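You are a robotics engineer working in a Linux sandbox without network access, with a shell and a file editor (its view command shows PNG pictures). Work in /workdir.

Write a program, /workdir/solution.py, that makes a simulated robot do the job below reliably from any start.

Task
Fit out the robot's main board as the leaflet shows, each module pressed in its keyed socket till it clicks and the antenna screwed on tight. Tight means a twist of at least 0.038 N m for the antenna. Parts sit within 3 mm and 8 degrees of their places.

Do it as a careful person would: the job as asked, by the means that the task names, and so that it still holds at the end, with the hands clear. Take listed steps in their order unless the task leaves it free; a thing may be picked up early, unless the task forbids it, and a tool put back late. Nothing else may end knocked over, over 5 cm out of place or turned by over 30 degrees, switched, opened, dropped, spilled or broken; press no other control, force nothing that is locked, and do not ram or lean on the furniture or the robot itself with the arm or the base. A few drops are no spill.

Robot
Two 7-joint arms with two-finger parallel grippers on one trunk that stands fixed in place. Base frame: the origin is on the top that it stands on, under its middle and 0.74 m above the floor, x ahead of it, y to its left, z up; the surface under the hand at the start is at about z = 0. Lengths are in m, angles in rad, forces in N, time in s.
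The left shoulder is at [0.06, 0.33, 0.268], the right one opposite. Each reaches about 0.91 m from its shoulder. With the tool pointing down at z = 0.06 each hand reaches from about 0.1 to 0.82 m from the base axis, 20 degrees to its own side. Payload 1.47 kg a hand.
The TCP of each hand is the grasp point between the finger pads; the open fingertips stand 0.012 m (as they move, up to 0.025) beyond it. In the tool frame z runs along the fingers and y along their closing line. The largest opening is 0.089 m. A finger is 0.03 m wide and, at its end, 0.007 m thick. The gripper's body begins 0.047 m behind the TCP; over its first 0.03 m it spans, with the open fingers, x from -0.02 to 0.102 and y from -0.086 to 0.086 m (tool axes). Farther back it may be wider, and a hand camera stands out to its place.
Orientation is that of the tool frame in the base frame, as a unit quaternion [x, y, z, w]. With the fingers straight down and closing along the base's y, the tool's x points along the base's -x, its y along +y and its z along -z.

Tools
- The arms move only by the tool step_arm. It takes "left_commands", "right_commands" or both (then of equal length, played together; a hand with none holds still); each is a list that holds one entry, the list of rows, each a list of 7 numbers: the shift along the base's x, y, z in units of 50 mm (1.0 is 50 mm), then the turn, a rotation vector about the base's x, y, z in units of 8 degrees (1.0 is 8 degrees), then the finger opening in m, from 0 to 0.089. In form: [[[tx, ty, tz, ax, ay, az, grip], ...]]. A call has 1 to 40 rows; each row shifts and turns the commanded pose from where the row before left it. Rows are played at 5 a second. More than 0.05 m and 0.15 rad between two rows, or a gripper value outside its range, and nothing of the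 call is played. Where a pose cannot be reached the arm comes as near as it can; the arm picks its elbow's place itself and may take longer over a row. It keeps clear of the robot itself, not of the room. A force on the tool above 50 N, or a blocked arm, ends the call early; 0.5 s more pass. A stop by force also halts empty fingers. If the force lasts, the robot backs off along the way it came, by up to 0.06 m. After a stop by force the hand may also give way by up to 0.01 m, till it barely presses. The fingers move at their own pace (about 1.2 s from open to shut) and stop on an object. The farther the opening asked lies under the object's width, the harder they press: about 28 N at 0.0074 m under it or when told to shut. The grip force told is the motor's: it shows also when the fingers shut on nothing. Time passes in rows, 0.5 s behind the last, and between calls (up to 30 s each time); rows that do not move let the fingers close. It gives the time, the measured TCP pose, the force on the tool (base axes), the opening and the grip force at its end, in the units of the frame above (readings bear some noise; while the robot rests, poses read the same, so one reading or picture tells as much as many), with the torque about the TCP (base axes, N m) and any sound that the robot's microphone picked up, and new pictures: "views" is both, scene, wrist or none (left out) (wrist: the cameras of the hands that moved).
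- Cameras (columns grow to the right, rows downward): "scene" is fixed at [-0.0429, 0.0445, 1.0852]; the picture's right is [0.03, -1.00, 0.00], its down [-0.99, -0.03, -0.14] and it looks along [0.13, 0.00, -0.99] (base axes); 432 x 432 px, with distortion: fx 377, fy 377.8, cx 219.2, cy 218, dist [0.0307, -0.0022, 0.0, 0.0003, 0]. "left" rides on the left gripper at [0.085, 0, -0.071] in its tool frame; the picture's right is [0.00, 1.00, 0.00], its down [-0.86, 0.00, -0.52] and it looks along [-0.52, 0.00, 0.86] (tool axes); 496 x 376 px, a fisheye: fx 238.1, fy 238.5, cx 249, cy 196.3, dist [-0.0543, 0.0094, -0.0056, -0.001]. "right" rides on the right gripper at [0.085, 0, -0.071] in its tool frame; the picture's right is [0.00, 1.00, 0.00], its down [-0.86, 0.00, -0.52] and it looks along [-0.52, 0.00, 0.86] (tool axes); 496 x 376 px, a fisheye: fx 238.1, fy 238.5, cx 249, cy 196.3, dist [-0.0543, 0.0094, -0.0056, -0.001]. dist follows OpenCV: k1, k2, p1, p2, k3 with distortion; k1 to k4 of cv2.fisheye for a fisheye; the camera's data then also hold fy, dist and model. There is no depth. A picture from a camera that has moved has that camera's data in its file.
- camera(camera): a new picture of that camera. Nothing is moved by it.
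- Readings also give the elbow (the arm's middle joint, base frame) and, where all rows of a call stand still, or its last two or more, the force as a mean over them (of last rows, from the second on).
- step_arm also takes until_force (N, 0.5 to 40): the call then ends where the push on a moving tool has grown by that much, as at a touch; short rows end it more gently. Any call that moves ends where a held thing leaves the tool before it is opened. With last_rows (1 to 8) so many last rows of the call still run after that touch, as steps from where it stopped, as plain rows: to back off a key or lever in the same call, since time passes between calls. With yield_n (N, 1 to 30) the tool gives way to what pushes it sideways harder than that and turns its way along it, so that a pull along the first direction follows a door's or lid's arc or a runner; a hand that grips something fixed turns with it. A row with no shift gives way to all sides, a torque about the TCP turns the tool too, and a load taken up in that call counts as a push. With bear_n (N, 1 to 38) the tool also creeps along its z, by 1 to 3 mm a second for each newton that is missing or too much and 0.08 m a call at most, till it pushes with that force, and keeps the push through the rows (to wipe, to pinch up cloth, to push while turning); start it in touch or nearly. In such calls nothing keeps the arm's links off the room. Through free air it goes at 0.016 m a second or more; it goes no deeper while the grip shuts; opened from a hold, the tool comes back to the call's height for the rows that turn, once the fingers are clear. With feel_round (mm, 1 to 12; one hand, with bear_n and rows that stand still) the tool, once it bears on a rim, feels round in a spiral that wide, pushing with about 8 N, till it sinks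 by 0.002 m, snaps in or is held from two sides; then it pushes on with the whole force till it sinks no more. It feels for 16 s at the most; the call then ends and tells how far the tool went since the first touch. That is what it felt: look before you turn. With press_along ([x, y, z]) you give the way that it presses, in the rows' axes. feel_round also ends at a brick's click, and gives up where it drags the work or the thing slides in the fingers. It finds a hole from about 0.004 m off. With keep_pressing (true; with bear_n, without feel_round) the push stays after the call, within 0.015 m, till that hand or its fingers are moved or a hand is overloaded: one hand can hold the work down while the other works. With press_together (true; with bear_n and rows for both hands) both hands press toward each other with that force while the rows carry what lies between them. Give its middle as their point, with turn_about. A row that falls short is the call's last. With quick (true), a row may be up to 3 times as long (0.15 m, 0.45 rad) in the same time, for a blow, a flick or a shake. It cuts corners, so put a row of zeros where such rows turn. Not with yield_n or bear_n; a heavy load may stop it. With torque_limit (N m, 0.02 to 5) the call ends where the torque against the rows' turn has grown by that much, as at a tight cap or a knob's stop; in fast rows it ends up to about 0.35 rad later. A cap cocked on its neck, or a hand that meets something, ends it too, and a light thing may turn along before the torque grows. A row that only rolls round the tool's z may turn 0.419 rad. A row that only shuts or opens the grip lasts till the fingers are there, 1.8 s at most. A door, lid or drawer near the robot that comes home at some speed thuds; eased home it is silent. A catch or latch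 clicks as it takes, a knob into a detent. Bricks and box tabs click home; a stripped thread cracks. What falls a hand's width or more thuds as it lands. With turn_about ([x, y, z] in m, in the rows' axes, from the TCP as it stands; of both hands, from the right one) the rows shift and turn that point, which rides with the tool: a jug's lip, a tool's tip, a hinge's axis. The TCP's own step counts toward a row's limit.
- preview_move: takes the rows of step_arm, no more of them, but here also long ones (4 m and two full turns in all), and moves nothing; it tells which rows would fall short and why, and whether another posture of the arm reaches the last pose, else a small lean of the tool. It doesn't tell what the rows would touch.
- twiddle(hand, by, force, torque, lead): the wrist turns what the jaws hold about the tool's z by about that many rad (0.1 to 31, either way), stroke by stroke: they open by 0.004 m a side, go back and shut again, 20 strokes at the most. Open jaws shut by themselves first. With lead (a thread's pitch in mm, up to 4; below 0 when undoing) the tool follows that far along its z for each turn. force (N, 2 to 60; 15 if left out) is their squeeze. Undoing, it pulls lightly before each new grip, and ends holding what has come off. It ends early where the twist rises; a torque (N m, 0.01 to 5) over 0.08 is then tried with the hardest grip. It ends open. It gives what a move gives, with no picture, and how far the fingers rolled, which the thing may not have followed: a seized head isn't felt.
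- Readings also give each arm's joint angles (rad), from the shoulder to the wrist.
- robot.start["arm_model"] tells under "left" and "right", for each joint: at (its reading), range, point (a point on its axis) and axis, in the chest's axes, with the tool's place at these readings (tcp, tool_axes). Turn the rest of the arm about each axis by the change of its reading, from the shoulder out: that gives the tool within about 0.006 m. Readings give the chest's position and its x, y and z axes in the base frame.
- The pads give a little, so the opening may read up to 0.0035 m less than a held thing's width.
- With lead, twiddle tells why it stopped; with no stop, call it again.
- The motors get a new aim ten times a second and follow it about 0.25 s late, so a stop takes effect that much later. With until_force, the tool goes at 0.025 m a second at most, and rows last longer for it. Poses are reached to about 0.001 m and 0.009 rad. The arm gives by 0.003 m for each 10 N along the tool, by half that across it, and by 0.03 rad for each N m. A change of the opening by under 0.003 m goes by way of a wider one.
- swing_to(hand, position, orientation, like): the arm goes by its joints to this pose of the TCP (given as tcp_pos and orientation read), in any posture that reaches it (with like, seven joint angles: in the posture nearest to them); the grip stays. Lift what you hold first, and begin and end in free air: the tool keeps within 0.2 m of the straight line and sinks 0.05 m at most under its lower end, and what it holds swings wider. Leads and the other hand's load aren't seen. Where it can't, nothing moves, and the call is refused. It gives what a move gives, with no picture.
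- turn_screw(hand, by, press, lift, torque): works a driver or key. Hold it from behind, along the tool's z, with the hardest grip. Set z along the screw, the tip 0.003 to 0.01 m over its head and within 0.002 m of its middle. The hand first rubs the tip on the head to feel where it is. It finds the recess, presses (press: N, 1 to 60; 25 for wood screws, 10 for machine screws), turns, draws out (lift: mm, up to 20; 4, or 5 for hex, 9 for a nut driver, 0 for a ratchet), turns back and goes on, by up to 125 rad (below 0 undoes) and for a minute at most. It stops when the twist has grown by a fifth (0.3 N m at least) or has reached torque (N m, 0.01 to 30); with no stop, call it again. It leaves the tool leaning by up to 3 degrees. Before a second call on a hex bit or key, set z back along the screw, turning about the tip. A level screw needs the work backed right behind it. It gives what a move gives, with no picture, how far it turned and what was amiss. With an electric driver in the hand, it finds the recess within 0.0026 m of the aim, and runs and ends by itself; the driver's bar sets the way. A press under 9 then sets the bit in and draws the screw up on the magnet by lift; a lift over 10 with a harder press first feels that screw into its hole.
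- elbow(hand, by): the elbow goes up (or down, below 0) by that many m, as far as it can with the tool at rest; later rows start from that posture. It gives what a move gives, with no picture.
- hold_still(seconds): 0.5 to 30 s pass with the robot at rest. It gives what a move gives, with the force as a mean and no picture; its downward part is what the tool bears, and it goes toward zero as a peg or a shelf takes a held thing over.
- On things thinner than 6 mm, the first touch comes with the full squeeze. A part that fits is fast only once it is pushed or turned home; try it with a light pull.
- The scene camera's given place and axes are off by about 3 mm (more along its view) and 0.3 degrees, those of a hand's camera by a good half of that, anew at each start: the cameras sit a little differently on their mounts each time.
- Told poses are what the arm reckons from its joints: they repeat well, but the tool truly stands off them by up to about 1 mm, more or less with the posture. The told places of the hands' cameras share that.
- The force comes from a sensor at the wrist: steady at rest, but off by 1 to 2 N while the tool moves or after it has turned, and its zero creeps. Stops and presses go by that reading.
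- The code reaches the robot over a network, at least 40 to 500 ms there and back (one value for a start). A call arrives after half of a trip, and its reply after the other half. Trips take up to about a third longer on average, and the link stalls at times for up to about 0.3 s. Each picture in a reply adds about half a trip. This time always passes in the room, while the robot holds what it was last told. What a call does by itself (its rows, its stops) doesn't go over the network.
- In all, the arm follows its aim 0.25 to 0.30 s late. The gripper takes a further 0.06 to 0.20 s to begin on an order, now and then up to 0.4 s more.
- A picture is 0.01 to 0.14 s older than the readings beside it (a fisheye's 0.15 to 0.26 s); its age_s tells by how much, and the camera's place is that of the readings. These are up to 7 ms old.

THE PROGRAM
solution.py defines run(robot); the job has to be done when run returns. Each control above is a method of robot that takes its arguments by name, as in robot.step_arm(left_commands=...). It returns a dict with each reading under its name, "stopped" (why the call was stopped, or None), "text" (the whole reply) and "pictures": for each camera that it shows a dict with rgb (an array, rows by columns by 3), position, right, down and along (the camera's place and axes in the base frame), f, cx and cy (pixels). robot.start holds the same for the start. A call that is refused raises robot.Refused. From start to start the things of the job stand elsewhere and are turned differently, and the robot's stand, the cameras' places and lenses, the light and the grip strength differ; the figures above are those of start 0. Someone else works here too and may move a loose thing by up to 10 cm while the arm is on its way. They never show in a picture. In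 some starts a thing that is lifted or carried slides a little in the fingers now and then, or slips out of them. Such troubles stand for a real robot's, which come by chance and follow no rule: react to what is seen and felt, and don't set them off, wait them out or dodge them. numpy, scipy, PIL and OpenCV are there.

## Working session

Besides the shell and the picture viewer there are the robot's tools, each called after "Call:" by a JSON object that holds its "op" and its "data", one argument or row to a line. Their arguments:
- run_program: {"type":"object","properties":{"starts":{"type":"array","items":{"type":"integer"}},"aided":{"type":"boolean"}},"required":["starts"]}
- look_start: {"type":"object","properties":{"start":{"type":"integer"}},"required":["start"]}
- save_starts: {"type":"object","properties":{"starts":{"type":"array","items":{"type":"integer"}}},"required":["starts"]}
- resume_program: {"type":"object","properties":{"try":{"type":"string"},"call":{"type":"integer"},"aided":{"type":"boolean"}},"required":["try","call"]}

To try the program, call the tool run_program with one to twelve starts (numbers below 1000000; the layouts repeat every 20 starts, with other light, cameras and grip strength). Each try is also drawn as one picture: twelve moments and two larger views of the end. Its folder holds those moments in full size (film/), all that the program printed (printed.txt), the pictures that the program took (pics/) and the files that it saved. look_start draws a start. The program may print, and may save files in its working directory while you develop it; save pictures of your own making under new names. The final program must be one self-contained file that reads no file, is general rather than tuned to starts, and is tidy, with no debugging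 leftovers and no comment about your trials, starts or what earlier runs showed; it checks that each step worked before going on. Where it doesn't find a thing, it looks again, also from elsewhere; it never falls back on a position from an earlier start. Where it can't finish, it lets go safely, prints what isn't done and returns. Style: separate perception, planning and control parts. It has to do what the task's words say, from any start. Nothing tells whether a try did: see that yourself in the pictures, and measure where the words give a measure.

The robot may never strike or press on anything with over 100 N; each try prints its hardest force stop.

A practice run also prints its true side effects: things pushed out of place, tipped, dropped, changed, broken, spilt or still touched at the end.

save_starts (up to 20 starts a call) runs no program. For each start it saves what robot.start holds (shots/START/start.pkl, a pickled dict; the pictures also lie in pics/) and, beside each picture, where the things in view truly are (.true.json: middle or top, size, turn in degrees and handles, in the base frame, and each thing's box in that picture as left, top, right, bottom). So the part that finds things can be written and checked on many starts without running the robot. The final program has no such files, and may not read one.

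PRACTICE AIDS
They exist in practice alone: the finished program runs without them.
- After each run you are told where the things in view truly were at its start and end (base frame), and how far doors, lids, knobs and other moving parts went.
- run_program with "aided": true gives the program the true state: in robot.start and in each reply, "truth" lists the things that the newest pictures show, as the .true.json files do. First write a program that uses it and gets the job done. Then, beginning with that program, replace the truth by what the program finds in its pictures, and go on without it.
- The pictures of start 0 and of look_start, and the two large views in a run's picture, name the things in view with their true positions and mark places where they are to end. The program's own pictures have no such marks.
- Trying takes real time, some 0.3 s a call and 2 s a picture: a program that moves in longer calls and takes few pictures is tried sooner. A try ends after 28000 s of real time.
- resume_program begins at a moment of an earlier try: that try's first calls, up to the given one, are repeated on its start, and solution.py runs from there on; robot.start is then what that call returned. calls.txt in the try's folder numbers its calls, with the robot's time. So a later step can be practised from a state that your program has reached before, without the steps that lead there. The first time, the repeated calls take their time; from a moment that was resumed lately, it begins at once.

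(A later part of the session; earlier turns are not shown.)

```bash
cd /workdir; cat src/00_head.py src/20_models.py src/25_world.py
```

```text
"""Fit out the main board: twelve modules pressed into their sockets, then the antenna screwed on.

The file has five parts: geometry, models (what the things look like), perception (where they
are), planning (how to get at them) and control (doing it, and checking that it is done).
Lengths are in metres and angles in radians, except in the model tables, which are in mm.
"""
import copy
import functools
import heapq
import itertools
import math
import re
from dataclasses import dataclass, field

import cv2
import numpy as np
from scipy import ndimage
from scipy.spatial import ConvexHull

cv2.setNumThreads(1)
# ======================================================================================
# Models: the shapes of the modules, the bench, the leaflet and the hand
# ======================================================================================

(MAT, WOOD, FOAM, BOARD, PAPER, WHITE, BLACK, GREEN, LIME, ORANGE, PURPLE, RED, BLUE, METAL, FINS,
 GOLD, LABEL, PRINT, FINGER, UNKNOWN) = range(20)


def rectangle(width, length, cut=0.0, at=(0, 0)):
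    """A counter-clockwise outline; `cut` takes off the (+x, +y) corner, which is the key."""
    x, y = width / 2, length / 2
    corner = [(x, y - cut), (x - cut, y)] if cut else [(x, y)]
    return np.array([(-x, -y), (x, -y), *corner, (-x, y)]) + at


def disc(radius, sides=24, at=(0, 0), arc=None):
    angles = np.linspace(*arc, sides) if arc else np.arange(sides) * 2 * math.pi / sides
    return radius * np.c_[np.cos(angles), np.sin(angles)] + at


def grown(outline, by):
    """The outline with every side moved outward by the same distance."""
    along = unit(np.roll(outline, -1, axis=0) - outline)
    out = np.c_[along[:, 1], -along[:, 0]]
    before = np.roll(out, 1, axis=0)
    return outline + by * (out + before) / (1 + (out * before).sum(axis=1, keepdims=True))


class Prism:
    """A convex outline drawn out from z = low to high (mm), with the colour of its faces."""

    def __init__(self, outline, low, high, colour, top=None, pose=None):
        outline, count = np.array(outline, float), len(outline)
        self.corners = (pose or Pose())(np.vstack([np.c_[outline, [z] * count] for z in (low, high)]) * MM)
        ring = list(range(count))
        self.faces = [[i, (i + 1) % count, (i + 1) % count + count, i + count] for i in ring]
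        self.faces += [ring[::-1], [i + count for i in ring]]
        self.colours = np.array([colour] * (count + 1) + [colour if top is None else top])
        a, b, c = (self.corners[[face[i] for face in self.faces]] for i in range(3))
        self.normals = unit(np.cross(b - a, c - b) / MM ** 2)
        self.offsets = (self.normals * a).sum(axis=1)
        self.middle = self.corners.mean(axis=0)
        self.reach = np.linalg.norm(self.corners - self.middle, axis=1).max()
        self.edges = [(i, (i + 1) % count, i, count) for i in ring]
        self.edges += [(i + count, (i + 1) % count + count, i, count + 1) for i in ring]
        self.edges += [(i, i + count, i, (i - 1) % count) for i in ring]

    def shifted(self, shift):
        moved = copy.copy(self)
        moved.corners, moved.middle = self.corners + shift, self.middle + shift
        moved.offsets = self.offsets + self.normals @ shift
        return moved

    def holds(self, points):
        return (points @ self.normals.T < self.offsets).all(axis=1)

    def cast(self, origin, rays):
        """For each ray the distance at which it enters (inf if it misses) and the face there."""
        slopes = rays @ self.normals.T
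        slopes[slopes == 0] = 1e-12
        reached = (self.offsets - self.normals @ origin) / slopes
        entering = np.where(slopes < 0, reached, -np.inf)
        face = entering.argmax(axis=1)
        depth = entering[np.arange(len(rays)), face]
        hit = (depth > 0) & (depth < np.where(slopes > 0, reached, np.inf).min(axis=1))
        return np.where(hit, depth, np.inf), face


def rays_near(origin, rays, middle, reach):
    """The indices of the rays that pass through a sphere."""
    way = middle - origin
    if norm(way) <= reach:
        return np.arange(len(rays))
    return np.flatnonzero(rays @ way > math.sqrt(way @ way - reach ** 2))


def spread_directions(count):
    z = 1 - (2 * np.arange(count) + 1) / count
    angles = np.arange(count) * math.pi * (3 - math.sqrt(5))
    return np.c_[np.sqrt(1 - z * z) * np.cos(angles), np.sqrt(1 - z * z) * np.sin(angles), z]


OUTLOOKS = spread_directions(160)


class Shape:
    """A rigid thing made of prisms."""

    def __init__(self, prisms):
        self.prisms = prisms
        self.corners = np.vstack([prism.corners for prism in prisms])
        self.middle = (self.corners.min(axis=0) + self.corners.max(axis=0)) / 2
        self.reach = np.linalg.norm(self.corners - self.middle, axis=1).max()

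    def cast(self, origin, rays):
        """Depth, colour and face normal where each ray first meets the shape."""
        depth, colour, normal = np.full(len(rays), np.inf), np.full(len(rays), UNKNOWN), np.zeros((len(rays), 3))
        near = rays_near(origin, rays, self.middle, self.reach)
        near_rays = rays[near]
        for prism in self.prisms if len(near) else ():
            chosen = rays_near(origin, near_rays, prism.middle, prism.reach)
            if len(chosen):
                found, face = prism.cast(origin, near_rays[chosen])
                first = found < depth[near[chosen]]
                chosen, face = near[chosen[first]], face[first]
                depth[chosen], colour[chosen], normal[chosen] = found[first], prism.colours[face], prism.normals[face]
        return depth, colour, normal

    def edges(self):
        """Both ends of every edge, and the normals of the two faces that meet in it."""
        return np.array([(p.corners[a], p.corners[b], p.normals[f], p.normals[g])
                         for p in self.prisms for a, b, f, g in p.edges])

    @functools.lru_cache(maxsize=None)
    def skin(self, spacing):
        """Points spread evenly on the outside: places, normals, colours and the area of each."""
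        found = []
        for prism in self.prisms:
            for face, normal, colour in zip(prism.faces, prism.normals, prism.colours):
                corners = prism.corners[face]
                axes = np.array([unit(corners[1] - corners[0]), unit(np.cross(normal, corners[1] - corners[0]))])
                flat = (corners - corners[0]) @ axes.T
                low, size = flat.min(axis=0), np.ptp(flat, axis=0)
                counts = np.maximum(1, np.round(size / spacing)).astype(int)
                cells = (np.indices(counts).reshape(2, -1).T + 0.5) / counts
                points = corners[0] + (low + cells * size) @ axes
                keep = prism.holds(points - 0.01 * MM * normal)
                for other in self.prisms:
                    keep &= ~other.holds(points + 0.1 * MM * normal)
                found += [(*point, *normal, colour, np.prod(size / counts)) for point in points[keep]]
        found = np.array(found)
        return found[:, :3], found[:, 3:6], found[:, 6].astype(int), found[:, 7]

    @functools.lru_cache(maxsize=None)
    def exposure(self, spacing):
        """For each of the OUTLOOKS, which skin points the shape itself does not hide."""
        points = self.skin(spacing)[0]
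        eyes = self.middle + OUTLOOKS * 6 * self.reach
        return np.array([self.cast(eye, unit(points - eye))[0] > np.linalg.norm(points - eye, axis=1) - 0.2 * MM
                         for eye in eyes])


def shape_of(blocks):
    """Blocks as something to see, of no known colour."""
    return Shape([Prism(disc(b.half[0] / MM * 1.03, 12) if b.rounding else rectangle(*2 * b.half[:2] / MM),
                        -b.half[2] / MM, b.half[2] / MM, UNKNOWN, pose=b.pose) for b in blocks])


def socket_walls(plug, at, low, high):
    inner, outer = grown(plug, 0.3) + at, grown(plug, 2.8) + at
    return [Prism([inner[i - 1], outer[i - 1], outer[i], inner[i]], low, high, WHITE) for i in range(len(plug))]


@dataclass(eq=False)
class Grip:
    """A box (mm) in the thing's frame, turned by `turn`, that the pads can squeeze along `axis`.
    Held so, the thing can be pressed home if the grip `seats`, and turned over if it `tips`."""
    axis: int
    low: tuple
    high: tuple
    turn: float = 0.0
    seats: bool = True
    tips: bool = True

    @property
    def width(self):
        return (self.high[self.axis] - self.low[self.axis]) * MM

    @property
    def closing(self):
        return rotation(Z * self.turn)[:, self.axis]

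    @property
    def round(self):
        """Whether the pads touch along a line only."""
        return np.subtract(self.high, self.low).min() <= 2 and self.high[2] - self.low[2] > 2

    def face(self):
        """Points on the squeezed faces, midway between them."""
        spans = [np.linspace(a, b, math.ceil((b - a) / 2) + 1) for a, b in zip(self.low, self.high)]
        spans[self.axis] = [np.mean(spans[self.axis])]
        return np.array(list(itertools.product(*spans))) @ rotation(Z * self.turn).T * MM


@dataclass(eq=False)
class Kind:
    """A kind of thing to fit. Its origin is the middle of its plug's underside, z is up.

    `marks` are the colours that give it away. It `stands` if it can be set down on its plug. Turned
    by one of its `twins` it still fits its socket; turned by one of its `lookalikes` it does not,
    but looks much the same.
    """
    name: str
    shape: Shape
    blocks: list
    grips: list
    seats: list
    marks: tuple
    stands: bool = True
    twins: tuple = (Pose(),)
    lookalikes: tuple = (Pose.flat(0, 0, math.pi),)

    def body(self):
        return Body([(np.vstack([self.shape.skin(5 * MM)[0], self.hull]), 0.0)])

    def same_way(self, pose, other):
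        """Whether two poses have it turned the same way, as far as its socket cares."""
        return any(pose.angle_to(other @ twin) < 25 * DEG for twin in self.twins)

    def hull(self):
        return self.shape.corners[ConvexHull(self.shape.corners).vertices]

    def centre_of_mass(self):
        points, normals, _, areas = self.shape.skin(2 * MM)
        volumes = ((points - self.shape.middle) * normals).sum(axis=1) * areas
        return self.shape.middle + 0.75 * volumes @ (points - self.shape.middle) / volumes.sum()

    def rests(self):
        """For each way it can lie still on a flat top, the direction in its frame that is down."""
        hull, downs = ConvexHull(self.hull), [-Z]
        for *normal, offset in hull.equations:
            normal = np.array(normal)
            foot = self.centre_of_mass - (normal @ self.centre_of_mass + offset) * normal
            supported = (hull.equations[:, :3] @ foot + hull.equations[:, 3] < 1e-6).all()
            if supported and all(angle_between(normal, down) > 4 * DEG for down in downs):
                downs.append(normal)
        return downs

    def rests_firmly(self, down):
        """Whether it falls back to that rest when tipped by some degrees."""
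        def height(tip):
            return ((self.hull - self.centre_of_mass) @ rotation(tip) @ down).max()

        return all(height(axis * 10 * DEG) > height(axis * 9 * DEG) for axis in unit(np.cross(down, OUTLOOKS[::7])))

    def resting(self, down, x, y, yaw):
        """Its pose on the mat with that direction down and its middle over (x, y)."""
        R = rotation(Z * yaw) @ rotation(swing(down, -Z))
        middle = R @ self.shape.middle
        return Pose(R, (x - middle[0], y - middle[1], -(self.hull @ R[2]).min()))


def quarter_turns(axis, height=0.0):
    return tuple(Pose().turned(axis * angle * DEG, Z * height * MM) for angle in (90, 180, 270))


PLUG_LENGTH = 6 * MM
GYRO_PLUG = rectangle(8, 16, 4)
LONG_PLUG, SHORT_PLUG = rectangle(4, 36), rectangle(4, 24)
RELAY_PLUG = rectangle(16, 12, 5)
FUSE_PLUG = rectangle(24, 2.2)
CAPACITOR_PLUG = rectangle(14, 14, 5)
DRIVER_PLUG = rectangle(6, 30, 3)
RADIO_PLUG = rectangle(14, 18, 5)

GYRO = Kind(
    'gyro module',
    Shape([Prism(GYRO_PLUG, 0, 6, BLACK), Prism(rectangle(16, 22, 3.5), 6, 14, WHITE),
           Prism(rectangle(16, 22, 3.5), 14, 15.6, PURPLE), Prism(rectangle(5, 5, at=(0, -2)), 15.6, 16.2, BLACK)]),
    blocks=[Block.between((-8, -11, 0), (8, 11, 16.2))],
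    grips=[Grip(0, (-8, -11, 6), (8, 7.5, 15.6)), Grip(1, (-8, -11, 6), (4.5, 11, 15.6)),
           Grip(2, (-4, -8, 0), (4, 8, 16), seats=False)],
    seats=[(0, 4, 27)], marks=(PURPLE, WHITE))

PROCESSOR = Kind(
    'processor board',
    Shape([Prism(LONG_PLUG + (-18, 0), 0, 6, BLACK), Prism(SHORT_PLUG + (18, 0), 0, 6, BLACK),
           Prism(rectangle(8, 40, at=(-18, 0)), 6, 18, BLACK), Prism(rectangle(8, 28, at=(18, 0)), 6, 18, BLACK),
           Prism(rectangle(46, 60), 18, 20, RED), *socket_walls(RADIO_PLUG, (0, 8), 20, 26),
           Prism(rectangle(12, 12, at=(-6, -19)), 20, 21.5, BLACK),
           Prism(rectangle(8, 5, at=(12, -27)), 20, 23, METAL)]),
    blocks=[Block.between((-23, -30, 18), (23, 30, 26)), Block.between((-22, -20, 0), (22, 20, 18))],
    grips=[Grip(0, (-23, -30, 18), (23, 30, 20)), Grip(1, (-23, -30, 18), (23, 30, 20))],
    seats=[(0, 4, 27)], marks=(RED,))

RELAY = Kind(
    'relay',
    Shape([Prism(RELAY_PLUG, 0, 6, BLACK), Prism(rectangle(22, 18, 4), 6, 28, ORANGE),
           Prism(rectangle(6.2, 4.6, at=(-4.7, -2.1)), 27, 28.1, PRINT),
           Prism([(3.2, -4.4), (4.6, -4.4), (6.2, 0.2), (1.6, 0.2)], 27, 28.1, PRINT)]),
    blocks=[Block.between((-11, -9, 0), (11, 9, 28))],
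    grips=[Grip(0, (-11, -9, 6), (11, 5, 28)), Grip(1, (-11, -9, 6), (7, 9, 28)),
           Grip(2, (-8, -6, 0), (8, 6, 28), seats=False)],
    seats=[(36, -58, 27)], marks=(ORANGE,), lookalikes=quarter_turns(Z) + quarter_turns(Y, 17))

FUSE = Kind(
    'fuse',
    Shape([Prism(rectangle(8.5, 2.2, at=(x, 0)), 0, 6, METAL) for x in (-7.75, 7.75)]
          + [Prism(rectangle(3, 3, at=(x, 0)), 27, 28.1, METAL) for x in (-9, 9)]
          + [Prism(rectangle(7, 2.2), 2, 6, LIME), Prism(rectangle(29, 8), 6, 28, LIME)]),
    blocks=[Block.between((-14.5, -4, 0), (14.5, 4, 28))],
    grips=[Grip(1, (-14.5, -4, 6), (14.5, 4, 28)), Grip(0, (-14.5, -4, 6), (14.5, 4, 28), seats=False),
           Grip(2, (-12, -2.5, 0), (12, 2.5, 28), seats=False, tips=False)],
    seats=[(0, -60, 27), (-36, -60, 27)], marks=(LIME,), stands=False,
    twins=(Pose(), Pose.flat(0, 0, math.pi)), lookalikes=quarter_turns(Y, 17))

CAPACITOR = Kind(
    'capacitor',
    Shape([Prism(CAPACITOR_PLUG, 0, 6, BLACK), Prism(rectangle(24, 24, 5), 6, 9, BLACK),
           Prism(disc(11.3), 9, 45.8, BLUE), Prism(disc(9), 45.8, 46, METAL),
           Prism(disc(11.5, 4, arc=(25 * DEG, 65 * DEG)), 15, 44, WHITE)]),
    blocks=[Block.between((-12, -12, 0), (12, 12, 9)), Block.between((-11.5, -11.5, 9), (11.5, 11.5, 46), 11.5)],
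    grips=[Grip(0, (-11.3, -1, 9), (11.3, 1, 46), turn=angle * DEG) for angle in range(0, 180, 15)],
    seats=[(-24, 64, 27), (24, 64, 27)], marks=(BLUE,), lookalikes=quarter_turns(Z))

DRIVER = Kind(
    'driver card',
    Shape([Prism(DRIVER_PLUG, 0, 6, BLACK), Prism(rectangle(11, 40), 6, 10.5, WHITE),
           Prism(rectangle(1.6, 40, at=(-4.2, 0)), 10.5, 41.6, GREEN),
           Prism(rectangle(8.9, 37.4, at=(1.05, 0)), 12, 41.5, FINS)]
          + [Prism(rectangle(1, 6, at=(-5.5, y)), z - 2.5, z + 2.5, BLACK) for y in (-12, 0, 12) for z in (21, 33)]),
    blocks=[Block.between((-6, -20, 0), (5.5, 20, 41.6))],
    grips=[Grip(0, (-5.7, -19, 12), (5.5, 19, 41.5)), Grip(1, (-5, -20, 12), (5.5, 20, 41.5), seats=False),
           Grip(2, (-3, -15, 0), (3, 15, 41.5), seats=False)],
    seats=[(x, y, 27) for x in (-64, 64) for y in (25, -25)], marks=(GREEN, FINS),
    lookalikes=quarter_turns(X, 24))

RADIO = Kind(
    'radio module',
    Shape([Prism(RADIO_PLUG, 0, 6, BLACK), Prism(rectangle(22, 28, 4), 6, 9, GREEN),
           Prism(rectangle(21.4, 27.4, 4), 9, 18, METAL), Prism(disc(3.1, 12), 18, 26, GOLD),
           Prism(rectangle(17, 5.4, at=(0, -9.3)), 17, 18.1, LABEL)]),
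    blocks=[Block.between((-11, -14, 0), (11, 14, 18)), Block.between((-3.5, -3.5, 18), (3.5, 3.5, 26), 3.5)],
    grips=[Grip(0, (-11, -14, 6), (11, 10, 18)), Grip(1, (-11, -14, 6), (7, 14, 18))],
    seats=[(0, 12, 47)], marks=(METAL, GREEN, GOLD, LABEL))

ANTENNA = Kind(
    'antenna',
    Shape([Prism(disc(6.5, 16), 0, 14, BLACK), Prism(disc(4.3, 12), 14, 35, BLACK),
           Prism(disc(3.7, 12), 35, 55, BLACK)]),
    blocks=[Block.between((-6.5, -6.5, 0), (6.5, 6.5, 55), 6.5)],
    grips=[Grip(0, (-6.5, -1, 0), (6.5, 1, 14), turn=angle * DEG) for angle in range(0, 180, 30)],
    seats=[(0, 12, 67)], marks=(BLACK,),
    twins=tuple(Pose.flat(0, 0, angle * DEG) for angle in range(0, 360, 30)), lookalikes=())

# The leaflet's order of work.
STEPS = (GYRO, PROCESSOR, RELAY, FUSE, CAPACITOR, DRIVER, RADIO, ANTENNA)

# The bench is the main board on its base plate with a tray on either side. Its frame has the
# origin on the mat under the board's middle, y toward the capacitor sockets.
ANTENNA_PIN = np.array([299, -28, 11]) * MM
SOCKETS = ([(LONG_PLUG, (-18, 4)), (SHORT_PLUG, (18, 4))]
           + [(plug, seat[:2]) for plug, kind in ((GYRO_PLUG, GYRO), (RELAY_PLUG, RELAY), (FUSE_PLUG, FUSE),
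                                                  (CAPACITOR_PLUG, CAPACITOR), (DRIVER_PLUG, DRIVER))
              for seat in kind.seats])
MAIN_PLATES = [Prism(rectangle(200, 200), 0, 8, WOOD), Prism(disc(90, 36, arc=(-60 * DEG, 240 * DEG)), 24, 26, BOARD)]
PLATES = Shape(MAIN_PLATES + [Prism(rectangle(200, 160, at=(x, 0)), 0, 4, WOOD) for x in (-235, 235)]
               + [Prism(rectangle(176, 136, at=(x, 0)), 4, 10, FOAM) for x in (-235, 235)])
SOCKET_RIMS = Shape([wall for plug, at in SOCKETS for wall in socket_walls(plug, at, 26, 33)]
                    + [Prism(grown(plug, 0.3) + at, 26, 27, BLACK) for plug, at in SOCKETS])
NAME_PLATE = Prism(rectangle(102, 14, at=(0, -89)), 7, 8.1, UNKNOWN)
BENCH = Shape(PLATES.prisms + SOCKET_RIMS.prisms + [NAME_PLATE])
BENCH_BLOCKS = ([Block.between((-100, -100, -10), (100, 100, 8)), Block.between((-90, -90, 0), (90, 90, 27), 90)]
                + [Block.between((x - 100, -80, -10), (x + 100, 80, 4)) for x in (-235, 235)]
                + [Block.between((x - 88, -68, -10), (x + 88, 68, 10)) for x in (-235, 235)]
                + [Block.between((*(plug.min(axis=0) + at - 3), 20), (*(plug.max(axis=0) + at + 3), 33))
                   for plug, at in SOCKETS])

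# The leaflet leans back on a stand. Its origin is the middle of its foot edge, y points behind it.
LEAFLET_HEIGHT = 0.27
LEAFLET_SLOPE = Pose(rotation(X * 59.5 * DEG), (0, 0, 0.006))
LEAFLET = Shape([Prism([(0, 0), (193, 0), (151, 262), (0, 6)], -210, 210, PAPER, pose=Pose(np.array([Y, Z, X]).T))])
LEAFLET_ON_MAT = Shape(LEAFLET.prisms + [Prism(rectangle(660, 60, at=(0, -38)), -1, 0, MAT)]
                       + [Prism(rectangle(115, 140, at=(x, 66)), -1, 0, MAT) for x in (-272, 272)])
LEAFLET_BLOCK = Block.between((-215, -15, -200), (215, 305, 5)).placed(LEAFLET_SLOPE)

# The table top, the wall behind it, and the robot's own fixed parts: the camera pole and the arms' feet.
TABLE_BLOCK = Block.between((-2000, -2000, -100), (2000, 2000, 0))
WALL_BLOCK = Block.between((20, -2000, -1000), (1000, 2000, 2000))
ROOM_AHEAD = 0.63
POLE_BLOCKS = [Block.between((-52, -52, 0), (52, 52, 60), 52), Block.between((-36, -36, 0), (36, 36, 100), 36),
               Block.between((-115, -32, 80), (82, 32, 135)), Block.between((-20, -20, 0), (20, 20, 1000), 20)]
ARM_COLUMN = Block.between((-53, -53, 0), (53, 53, 330), 53)
ARM_FOOT_BLOCKS = [ARM_COLUMN, Block.between((-66, -66, 0), (66, 66, 14), 66), Block.between((-92, -35, 0), (0, 35, 65))]

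# The hand, in the tool frame.
WIDEST_OPENING = 0.089
PAD_HALF_WIDTH = 15 * MM
PAD_LENGTH = 34 * MM
CAMERA_TILT = 31.15 * DEG
CAMERA_MOUNT = Pose(rotation(-Y * CAMERA_TILT) @ rotation(Z * 90 * DEG), (0.085, 0, -0.071))
PALM = (Body.box((-22, -55, -110), (32, 55, -46), 14, 9)
        + Body.box((-40, -50, -152), (40, 50, -100), 20, 14)
        + Body.box((-59, -22, -120), (-25, 22, -80), 14, 8)
        + Body.box((-20, -15, -15), (20, 15, 15), 9, 6).placed(Pose(rotation(-Y * CAMERA_TILT), (0.0905, 0, -0.082)))
        + Body([([(x * MM, 0, (x / 2 - 135) * MM) for x in range(30, 90, 12)], 14 * MM),
                ([(0, 0, -z * MM) for z in range(165, 280, 22)], 50 * MM)]))


def fingertip(opening):
    """How far beyond the TCP the fingertips stand: the fingers swing on an arc."""
    return -0.0299 + math.sqrt(0.055 ** 2 - (opening / 2 - 0.009) ** 2)


@functools.lru_cache(maxsize=None)
def hand_body_mm(opening):
    gap, tip = opening / 2, fingertip(opening * MM) / MM
    finger = (Body.box((-15, gap, tip - 12), (15, gap + 7, tip), 4)
              + Body.box((-15, gap, tip - 38), (15, gap + 7, tip - 12), 6)
              + Body.box((-9, gap + 4, tip - 40), (9, gap + 14, tip - 11), 6, 2)
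              + Body.box((-16, gap + 2, tip - 54), (16, gap + 24, tip - 36), 8, 5)
              + Body.box((-13, gap + 14, tip - 68), (13, gap + 36, tip - 48), 8, 5)
              + Body.box((-11, gap + 30, tip - 95), (11, min(gap + 52, 88), tip - 62), 10, 6))
    return finger + finger.placed(Pose(rotation(Z * math.pi))) + PALM


def hand_body(opening):
    return hand_body_mm(round(opening / MM))


@functools.lru_cache(maxsize=None)
def finger_shapes(opening, margin=0):
    """The two finger plates as the camera sees them, and a cover for the rest of the hand."""
    gap, tip = opening / 2 / MM + 0.65, fingertip(opening) / MM - 1.1
    plates, cover = [], [Prism(rectangle(58, 118, at=(4, 0)), -110, -45, UNKNOWN)]
    for side in (1, -1):
        plates.append(Prism(grown(rectangle(30, 7, at=(0, side * (gap + 3.5))), margin), tip - 37, tip + margin, FINGER))
        cover += [Prism(rectangle(width, far - near, at=(0, side * (gap + (near + far) / 2))), tip - back, tip - front,
                        UNKNOWN) for width, near, far, front, back in
                  ((22, 5, 15, 9, 40), (34, 0, 28, 33, 60), (30, -4, 42, 46, 70), (26, 0, 56, 58, 95))]
    return Shape(plates), Shape(cover)
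@dataclass(eq=False)
class Part:
    """One thing to fit, and what is known of it. `views` and `misses` are from since it was last picked up."""
    kind: Kind
    pose: Pose
    views: list = field(default_factory=list)
    misses: list = field(default_factory=list)
    doubt: float = 2 * MM
    lead: float = 0.0
    seat: int | None = None
    suspect: bool = False
    false_alarms: int = 0
    failures: int = 0

    @property
    def middle(self):
        return self.pose(self.kind.shape.middle)

    @property
    def blocks(self):
        blocks = [block.placed(self.pose) for block in self.kind.blocks]
        return [Block(b.pose, b.half + self.doubt, b.rounding + self.doubt) for b in blocks]


@dataclass(eq=False)
class World:
    """All that has been found so far."""
    arms: list
    table: Shape | None = None
    bench: Pose | None = None
    leaflet: Pose | None = None
    parts: list = field(default_factory=list)
    hazards: list = field(default_factory=list)

    def seat_pose(self, kind, seat):
        return self.bench @ Pose(p=np.array(kind.seats[seat]) * MM)

    def free_seats(self, kind):
        taken = {part.seat for part in self.parts if part.kind is kind}
        return [seat for seat in range(len(kind.seats)) if seat not in taken]

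    def missing(self):
        """The kinds of which not all have been found."""
        return [kind for kind in STEPS if sum(part.kind is kind for part in self.parts) < len(kind.seats)]

    def loose(self, kind=None):
        return [part for part in self.parts if part.seat is None and kind in (None, part.kind)]

    def seated(self):
        return [part for part in self.parts if part.seat is not None]

    def robot_blocks(self):
        return POLE_BLOCKS + [block.placed(Pose(p=arm.foot)) for arm in self.arms for block in ARM_FOOT_BLOCKS]

    def shoulders(self):
        return Obstacles(ARM_COLUMN.placed(Pose(p=arm.foot)) for arm in self.arms)

    def robot_shape(self):
        return shape_of(self.robot_blocks())

    def things(self, without=()):
        """Everything known that a camera may see, as (shape, pose) pairs."""
        fixed = [(self.table, Pose()), (self.robot_shape, Pose()), (BENCH, self.bench), (LEAFLET, self.leaflet)]
        parts = [(part.kind.shape, part.pose) for part in self.parts if part not in without]
        return [(shape, pose) for shape, pose in fixed + parts if shape and pose and shape not in without]

    def supports(self):
        """What a loose part may rest on."""
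        return [TABLE_BLOCK] + [block.placed(self.bench) for block in BENCH_BLOCKS if self.bench]

    def height_at(self, spot):
        """The height of the mat or the bench at a spot."""
        supports = Obstacles(self.supports())
        above = np.c_[np.tile(spot[:2], (len(supports.p), 1)), supports.p[:, 0, 2]]
        return (supports.p + supports.half)[np.diag(supports.distances(above)) < 0, 0, 2].max()

    def part_blocks(self, without=()):
        return [block for part in self.parts if part not in without for block in part.blocks]

    def furniture(self):
        """The robot's fixed parts, the leaflet and the wall. Till the leaflet is found, the hands keep above
        its height; the wall is taken to stand right behind the farthest thing seen."""
        seen = [self.table.corners[:, 0].max() if self.table else ROOM_AHEAD]
        seen += [self.leaflet(LEAFLET.corners)[:, 0].max()] if self.leaflet else []
        leaflet = LEAFLET_BLOCK.placed(self.leaflet) if self.leaflet else TABLE_BLOCK.placed(Pose(p=Z * LEAFLET_HEIGHT))
        return self.robot_blocks() + [leaflet, WALL_BLOCK.placed(Pose(p=X * max(seen)))]

    def inside(self, points):
        """How far points lie inside the table's edge."""
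        top = self.table.prisms[0]
        return (top.offsets[:-2] - points @ top.normals[:-2].T).min(axis=-1)

    def blocks(self, without=()):
        """Everything known that stands in a hand's way."""
        return self.supports() + self.furniture() + self.hazards + self.part_blocks(without)

    def obstacles(self, arm, without=()):
        """What an arm has to keep clear of, once the other one has gone aside."""
        return Obstacles(self.blocks(without) + self.arms[arm is self.arms[0]].parked_blocks)
```

```bash
cd /workdir; cat src/70_arm.py src/75_rig.py src/78_scout.py
```

```text
# ======================================================================================
# Control: one arm
# ======================================================================================

class Setback(Exception):
    """A step did not work as planned; whoever asked for it may try another way."""


class Blocked(Setback):
    """An arm or its fingers were stopped on their way."""


class GiveUp(Exception):
    """The job cannot be finished."""


@dataclass
class Hold:
    """A part in the fingers. A `doubtful` one is to be put down and looked at anew."""
    part: Part
    grasp: Grasp
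    doubtful: bool = False


def rows_along(start, poses, opening):
    return [[*((b.p - a.p) / 0.05), *(rotation_vector(b.R @ a.R.T) / (8 * DEG)), opening]
            for a, b in zip([start] + poses, poses)]


class Arm:
    """One arm: its state as last read, and its plain moves."""

    def __init__(self, robot, name):
        start = robot.start
        self.robot, self.name = robot, name
        self.kinematics = Kinematics(start['arm_model'][name],
                                     Pose(np.array(start['chest axes']).T, start['chest position']))
        self.opening = WIDEST_OPENING
        self.biases, self.mount_errors = [], []
        self.held = self.view = None
        self.clicks = 0
        self.read(start)

    def read(self, reply):
        """Take in a reply. The camera's place is steadier than the TCP reading, so it leads."""
        self.reply = reply
        self.clicks += 'snap' in reply['text']
        self.joints = np.array(reply[f'{self.name}_joint angles'])
        self.width = reply[f'{self.name}_gripper_width']
        self.tool = Pose.from_reading(reply[f'{self.name}_tcp_pos'], reply[f'{self.name}_orientation'])
        picture = reply.get('pictures', {}).get(self.name)
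        if picture:
            if len(self.mount_errors) < 7 and self.width > WIDEST_OPENING - 2 * MM or not self.mount_errors:
                self.mount_errors.append(mount_error(View(picture, self.width)))
            self.view = View(picture, self.width, np.median(self.mount_errors, axis=0))
            self.biases.append(self.view.tool.p - self.tool.p)
            self.tool = self.view.tool
        else:
            self.tool = self.tool.shifted(np.mean(self.biases, axis=0))
        if self.held:
            self.held.part.pose = self.tool @ self.held.grasp.tool.inverse
        return reply

    @property
    def body(self):
        """The hand with what it holds, in the tool frame."""
        if self.held:
            return hand_body(self.width) + self.held.part.kind.body.placed(self.held.grasp.tool.inverse)
        return hand_body(self.opening)

    @property
    def empty(self):
        """Whether the fingers have shut farther than the held part would let them."""
        return self.width < max(self.held.grasp.grip.width - 6 * MM, 2.5 * MM)

    @property
    def parked(self):
        return norm(self.tool.p - self.kinematics.parking_place) < 0.01

    @property
    def twist(self):
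        return self.kinematics.twist(self.joints)

    def commands(self, rows):
        return {f'{self.name}_commands': [[[float(value) for value in row] for row in rows]]}

    def rest(self, count):
        return [[0] * 6 + [self.opening]] * count

    def step(self, rows, look=False, **options):
        reply = self.read(self.robot.step_arm(**self.commands(rows), views='wrist' if look else 'none', **options))
        self.check_hold()
        return reply

    def check_hold(self):
        if self.held and self.empty:
            raise Setback(f'the {self.held.part.kind.name} has slipped out of the fingers')

    def set_opening(self, opening):
        self.opening = opening
        self.step(self.rest(2))

    def look(self):
        self.step(self.rest(1), look=True)
        return self.view

    def preview(self, poses):
        return self.robot.preview_move(**self.commands(rows_along(self.tool, poses, self.opening)))['text']

    def has_posture(self, tool):
        """Ask the robot whether it reaches a pose at all, clear of its own body."""
        return 'no clear posture' not in self.preview([tool])

    def can_follow(self, poses):
        """Ask the robot whether it reaches every pose of a path, clear of its own body."""
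        stride = max(2, math.ceil(len(poses) / 39))
        try:
            return 'fall short' not in self.preview(poses[::-stride][::-1])
        except self.robot.Refused:
            return False

    def follow(self, legs, look=False):
        """Move along straight legs, resting at each corner; with `look`, end with a picture."""
        rows, here = self.rest(not self.held and abs(self.opening - self.width) > 4 * MM), self.tool
        for leg in legs:
            rows += rows_along(here, leg, self.opening) + self.rest(1)
            here = leg[-1]
        rows += self.rest(look or not rows)
        for first in range(0, len(rows), 40):
            reply = self.step(rows[first:first + 40], look and first + 40 >= len(rows))
            if reply['stopped'] or 'out of reach' in reply['text']:
                raise Blocked(f"the {self.name} arm was stopped on its way ({reply['stopped'] or 'out of reach'})")

    def back_off(self, path):
        """After a stop on a path: go back along it a little, and keep away from the pose that lay ahead."""
        reached = int(np.argmin([norm(pose.p - self.tool.p) + 0.1 * pose.angle_to(self.tool) for pose in path]))
        self.kinematics.barred = self.kinematics.barred[-2:] + path[:reached + 2][-1:]
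        self.follow([self.kinematics.line(self.tool, path[max(reached - 1, 0)], shift=0.012)])

    def slide(self, shift, look=False):
        """A short straight move at an easy pace."""
        self.follow([self.kinematics.line(self.tool, self.tool.shifted(shift), shift=0.012)], look)

    def creep(self, stages, force, look=False):
        """Go through (pose, step length) stages, but stop at a touch. Returns whether there was one."""
        poses = []
        for goal, shift in stages:
            poses += self.kinematics.line((poses or [self.tool])[-1], goal, shift=shift)
        rows = rows_along(self.tool, poses, self.opening) + self.rest(2 * look)
        return any(self.step(rows[first:first + 40], look and first + 40 >= len(rows), until_force=force)['stopped']
                   for first in range(0, len(rows), 40))

    def feel(self, force, spiral):
        """Bear down and feel round for a hole; once in it, press with that force. Returns whether it found one."""
        found = bool(self.step(self.rest(3), bear_n=force, press_along=[0, 0, -1], feel_round=spiral)['stopped'])
        if not found:
            self.relax()
        return found

    def push(self, force):
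        """Push straight down up to that force."""
        if not self.creep([(self.tool.shifted(-Z * (4 + 0.6 * force) * MM), MM)], force):
            self.relax()

    def relax(self):
        """Under a load the commanded pose lies beyond the true one; a stop by force brings it back."""
        self.creep([(self.tool.shifted(Z * 4 * MM), 0.5 * MM)], 2)

    def raise_elbow(self):
        self.read(self.robot.elbow(hand=self.name, by=0.3))
        self.check_hold()

    def swing(self, goal, posture):
        """Go by the joints to a pose, in that posture. Returns whether the robot did so."""
        try:
            self.read(self.robot.swing_to(hand=self.name, position=(goal.p - np.mean(self.biases, axis=0)).tolist(),
                                          orientation=goal.quaternion.tolist(), like=posture.tolist()))
        except self.robot.Refused:
            return False
        self.check_hold()
        return True
# ======================================================================================
# Control: moving about
# ======================================================================================

class Rig:
    """Both arms in the room. One works at a time, while the other waits aside."""

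    def __init__(self, robot):
        self.arms = [Arm(robot, 'left'), Arm(robot, 'right')]
        self.world = World([arm.kinematics for arm in self.arms])

    def other(self, arm):
        return self.arms[arm is self.arms[0]]

    def arm_with(self, kinematics):
        return self.arms[self.world.arms.index(kinematics)]

    @property
    def at_hand(self):
        """The arm that is out at work, if there is one."""
        return next((arm for arm in self.arms if not arm.parked), None)

    def obstacles(self, arm):
        """What an arm has to keep clear of, with the other one as it stands."""
        other = self.other(arm)
        held = [arm.held.part] if arm.held else []
        return Obstacles(self.world.blocks(held) + other.kinematics.blocks(other.joints))

    def router(self, arm, goal):
        """What is carried may slip, so it stays over the table."""
        world = self.world
        margin = arm.held and min(0.1, world.inside(arm.tool.p), world.inside(goal.p)) - 0.02
        return Router(arm.kinematics, arm.joints, arm.tool, goal, arm.body, self.obstacles(arm),
                      lambda place: not arm.held or world.inside(place) > margin)

    def route(self, arm, goal, then=()):
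        """A clear route to the goal from which the arm can also go on through the poses `then`, or None."""
        for route in itertools.islice(self.router(arm, goal).routes(then), 5):
            poses = route.poses + list(then)
            if not poses or arm.can_follow(poses):
                return route
        return None

    def drive(self, arm, route, look=False):
        path = [arm.tool] + route.poses
        try:
            arm.follow(route.legs, look)
        except Blocked:
            arm.back_off(path)
            raise

    def swing(self, arm, goals):
        """Go by the joints to the plain posture for the first goal that can be reached so. Returns whether one could."""
        postures = ((goal, arm.kinematics.posture(goal)) for goal in goals)
        return any(posture is not None and self.router(arm, goal).can_swing(posture) and arm.swing(goal, posture)
                   for goal, posture in postures)

    def untwist(self, arm):
        """The elbow drifts aside over many moves: bring it back up, where there is room for that."""
        for lift in (0.0, 0.07, 0.1)[:2 if arm.held else 3]:
            route = self.route(arm, arm.tool.shifted(lift * Z))
            if route and route.legs:
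                self.drive(arm, route)
            if self.swing(arm, (arm.tool, upright(arm.tool))):
                return
        if arm.held or not self.swing(arm, [arm.kinematics.parking_pose(arm.tool)]):
            arm.raise_elbow()

    def go(self, arm, goal, look=False, then=()):
        far = norm(goal.p - arm.tool.p) > 0.03
        if far and arm.twist > 0.7:
            self.untwist(arm)
        route = self.route(arm, goal, then)
        if not route and arm.twist > 0.2:
            self.untwist(arm)
            route = self.route(arm, goal, then)
        if far and route and arm.kinematics.twist(route.joints) > 1.8:
            if self.swing(arm, [lifted(goal, height) for height in (0.18, 0.3)]):
                route = self.route(arm, goal, then)
        if route:
            self.drive(arm, route, look)
        trace('go', arm.name, goal.p, 'legs', route and [len(leg) for leg in route.legs], 'twist %.2f' % arm.twist) #DEV
        return bool(route)

    def park(self, arm):
        """Send an arm aside. Returns whether it is there."""
        if not arm.parked:
            goal = arm.kinematics.parking_pose(arm.tool)
            if not self.go(arm, goal):
                self.swing(arm, [goal])
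        if arm.parked and arm.twist > 0.4:
            self.swing(arm, [arm.tool])
        return arm.parked

    def travel(self, arm, goal, look=False, then=()):
        """Go to a tool pose by a clear route. Returns False if there is none."""
        self.park(self.other(arm))
        return self.go(arm, goal, look, then)

    def prepare(self, arm, opening):
        """Order the empty fingers to an opening, higher up if there is no room for it here."""
        if not hand_body(opening).clears(self.obstacles(arm), arm.tool, 4 * MM):
            self.travel(arm, arm.tool.shifted(0.06 * Z))
        arm.opening = opening

    def admits(self, kinematics, access):
        """Close to a shoulder the robot keeps a distance of its own, which depends on how far the fingers
        stand open: ask it whether the hand may go there."""
        arm = self.arm_with(kinematics)
        if not crowding(self.world, access.tool, WIDEST_OPENING):
            return True
        self.park(self.other(arm))
        if abs(arm.width - access.opening) > 2 * MM:
            self.prepare(arm, access.opening)
            arm.set_opening(access.opening)
        return all(map(arm.has_posture, (access.tool, access.outside)))

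    def approach(self, arm, access):
        """Go to just outside of an access, and take a picture there. Returns False if there is no route."""
        if not arm.held:
            self.prepare(arm, access.opening)
        return self.travel(arm, access.outside, look=True, then=arm.kinematics.line(access.outside, access.tool))

    def rise(self):
        """Lift both hands above the leaflet, wherever it stands."""
        for arm in self.arms:
            goal = arm.tool.shifted(Z * max(0.0, LEAFLET_HEIGHT + 0.05 - arm.tool.p[2]))
            arm.follow([arm.kinematics.line(arm.tool, goal)], look=True)

    def look_at(self, target, distance, earlier=(), part=None, arms=None):
        """Take a picture of a point, from another side than the earlier views. None if no arm can."""
        blocks = self.world.blocks([part]) if self.world.leaflet else self.world.robot_blocks()
        screens = Obstacles(itertools.compress(blocks, Obstacles(blocks).distances(target)[:, 0] > 0))
        options = []
        for arm in arms or self.arms:
            poses = plan_views(arm.kinematics, arm.tool, arm.body, target, distance,
                               [view.camera.p for view in earlier], self.world.obstacles(arm.kinematics), screens)
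            options += [(cost + 1.5 * arm.parked, pose, arm) for cost, pose in itertools.islice(poses, 4)]
        for _, pose, arm in sorted(options, key=lambda option: option[0]):
            if self.travel(arm, pose, look=True):
                return arm.view
        return None
# ======================================================================================
# Control: looking for things
# ======================================================================================

CLOSE, MIDDLING, WIDE, HIGH = 0.12, 0.18, 0.26, 0.42
GOOD_FIT, SURE_LEAD, MOST_CLUTTER = 2.2, 350, 0.2


class Scout:
    """Takes the pictures that the world is built from, and keeps it up to date."""

    def __init__(self, rig):
        self.rig, self.world = rig, rig.world
        self.trails = []

    def views_of_places(self, places, distance, earlier=()):
        views = [self.rig.look_at(np.asarray(place, float), distance, earlier) for place in places]
        return [view for view in views if view]

    def views_around(self, spot, distance, count):
        views = []
        for _ in range(count):
            views += self.views_of_places([spot], distance, views)
        return views

    def find_furniture(self):
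        """Find the bench and the leaflet from high up."""
        world, (left, right) = self.world, self.rig.arms
        self.rig.rise()
        views = [left.view, right.view]
        for x in (0.35, 0.5, 0.2):
            views += filter(None, [self.rig.look_at(np.array([x, y, 0]), HIGH, arms=[arm])
                                   for y, arm in ((-0.2, right), (0.0, right), (0.2, left))])
            world.bench = world.bench or find_bench(world, views)
            world.leaflet = world.leaflet or find_leaflet(world, views)
            if world.bench and world.leaflet:
                world.parts.append(Part(ANTENNA, world.bench @ Pose(p=ANTENNA_PIN)))
                return
        raise GiveUp('the main board and the leaflet were not found')

    def sweep(self, lengths, widths, distance):
        """Pictures along the bench, in its frame, beginning on the side of the arm that is out."""
        places = [self.world.bench(np.array([x, y, 0])) for i, x in enumerate(lengths) for y in widths[::(-1) ** i]]
        free = COARSE_MAP[Obstacles(self.world.robot_blocks()).distances(COARSE_MAP).min(axis=0) > 0.06]
        places = [free[np.argmin(np.linalg.norm(free - place, axis=1))] for place in places]
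        hand = (self.rig.at_hand or self.rig.arms[0]).tool.p
        return self.views_of_places(places[::1 if norm(places[0] - hand) < norm(places[-1] - hand) else -1], distance)

    def survey(self):
        """Look over the bench and all round it."""
        views = self.sweep((-0.34, -0.12, 0.12, 0.34), (-0.15, 0.15), WIDE)
        self.world.table = find_table(self.world, views)
        self.take_in(views)
        self.world.bench = track_bench(self.world, views_of(self.world.bench.p, views, 4), self.world.bench.p, 0.12)

    def take_in(self, views):
        """Find missing parts in the views, and look closer at what else stands out in them."""
        leads = find_parts(self.world, views)
        if self.world.missing():
            leads = find_parts(self.world, views)
        for spot in leads[:5]:
            if self.world.missing() and Obstacles(self.world.part_blocks()).distances(spot).min() > 0.006:
                find_parts(self.world, self.views_around(spot, 0.15, 3))

    def search(self, thorough):
        """Look for missing parts: where they were last, then round the bench, then farther out."""
        while self.trails and self.world.missing():
            self.take_in(self.views_around(self.trails.pop(), MIDDLING + 0.03, 3))
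        self.trails = []
        sweeps = [((-0.42, -0.22, 0.0, 0.22, 0.42), (-0.22, 0.0, 0.2), WIDE - 0.03),
                  ((-0.6, -0.45, -0.3, -0.15, 0.0, 0.15, 0.3, 0.45, 0.6), (-0.32, -0.12, 0.1, 0.3), MIDDLING)]
        for sweep in sweeps[:1 + thorough]:
            if self.world.missing():
                views = self.sweep(*sweep)
                self.world.table = find_table(self.world, views)
                self.take_in(views)

    def lose(self, part, last_seen=None):
        self.world.parts.remove(part)
        self.trails.append((part.middle if last_seen is None else last_seen) * (1, 1, 0) + 0.015 * Z)

    def notice(self, view, but=None):
        """Mark the loose parts that a view shows to be gone from their places. Returns whether there are any."""
        for part in self.world.loose():
            if part is not but and part.false_alarms < 2 and norm(part.middle - view.camera.p) < 0.3:
                part.suspect |= shows_gone(self.world, part, view)
        return any(part.suspect for part in self.world.loose() if part is not but)

    def examine(self, part):
        """Look at a part from several sides till its pose is beyond doubt. If it is gone, it is given up as lost."""
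        world, views, misses, before = self.world, [], 0, part.middle
        for _ in range(6):
            view = self.rig.look_at(part.middle, CLOSE, views, part)
            if view is None:
                break
            views.append(view)
            if len(views) < 2:
                continue
            fit, part.lead = fit_part(world, part.kind, part.middle, views[-3:], [part], part.pose)
            gone = [shows_gone(world, Part(part.kind, fit.pose), view, [part]) for view in views[-3:]]
            trace('examine', part.kind.name, 'q %.1f lead %.0f' % (fit.quality, part.lead), gone, compare(part.kind, fit.pose)) #DEV
            snapshot('examine', world, part, views, fit) #DEV
            if fit.quality < GOOD_FIT or any(gone):
                misses, views = misses + 1, views[-1:]
                if misses == 2:
                    self.lose(part)
                    return False
                continue
            part.pose, part.views, part.doubt = fit.pose, views[-3:], 0.5 * MM
            if part.lead > SURE_LEAD or part.kind is ANTENNA:
                break
        if not self.stands_out(part):
            self.lose(part)
            world.hazards += part.blocks
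            return False
        part.false_alarms += part.suspect and norm(part.middle - before) < 3 * MM
        part.suspect = False
        for view in views[-2:]:
            self.notice(view, part)
        return True

    def stands_out(self, part):
        """Whether what was taken for a part is a thing of its own, and not a corner of something larger."""
        if clutter(self.world, part, part.views) > MOST_CLUTTER:
            find_parts(self.world, part.views)
        return clutter(self.world, part, part.views) <= MOST_CLUTTER

    def sharpen_neighbours(self, part):
        """The close views of a part also tell better where its neighbours are."""
        for other in self.world.loose():
            if other.doubt > MM and not other.suspect and norm(other.middle - part.middle) < 0.09:
                views = views_of(other.middle, part.views, 3, self.world.things([other]))
                if len(views) > 1:
                    fit, _ = fit_part(self.world, other.kind, other.middle, views, [other], other.pose)
                    if fit.quality > GOOD_FIT + 0.5:
                        other.pose, other.doubt = fit.pose, 0.8 * MM
```

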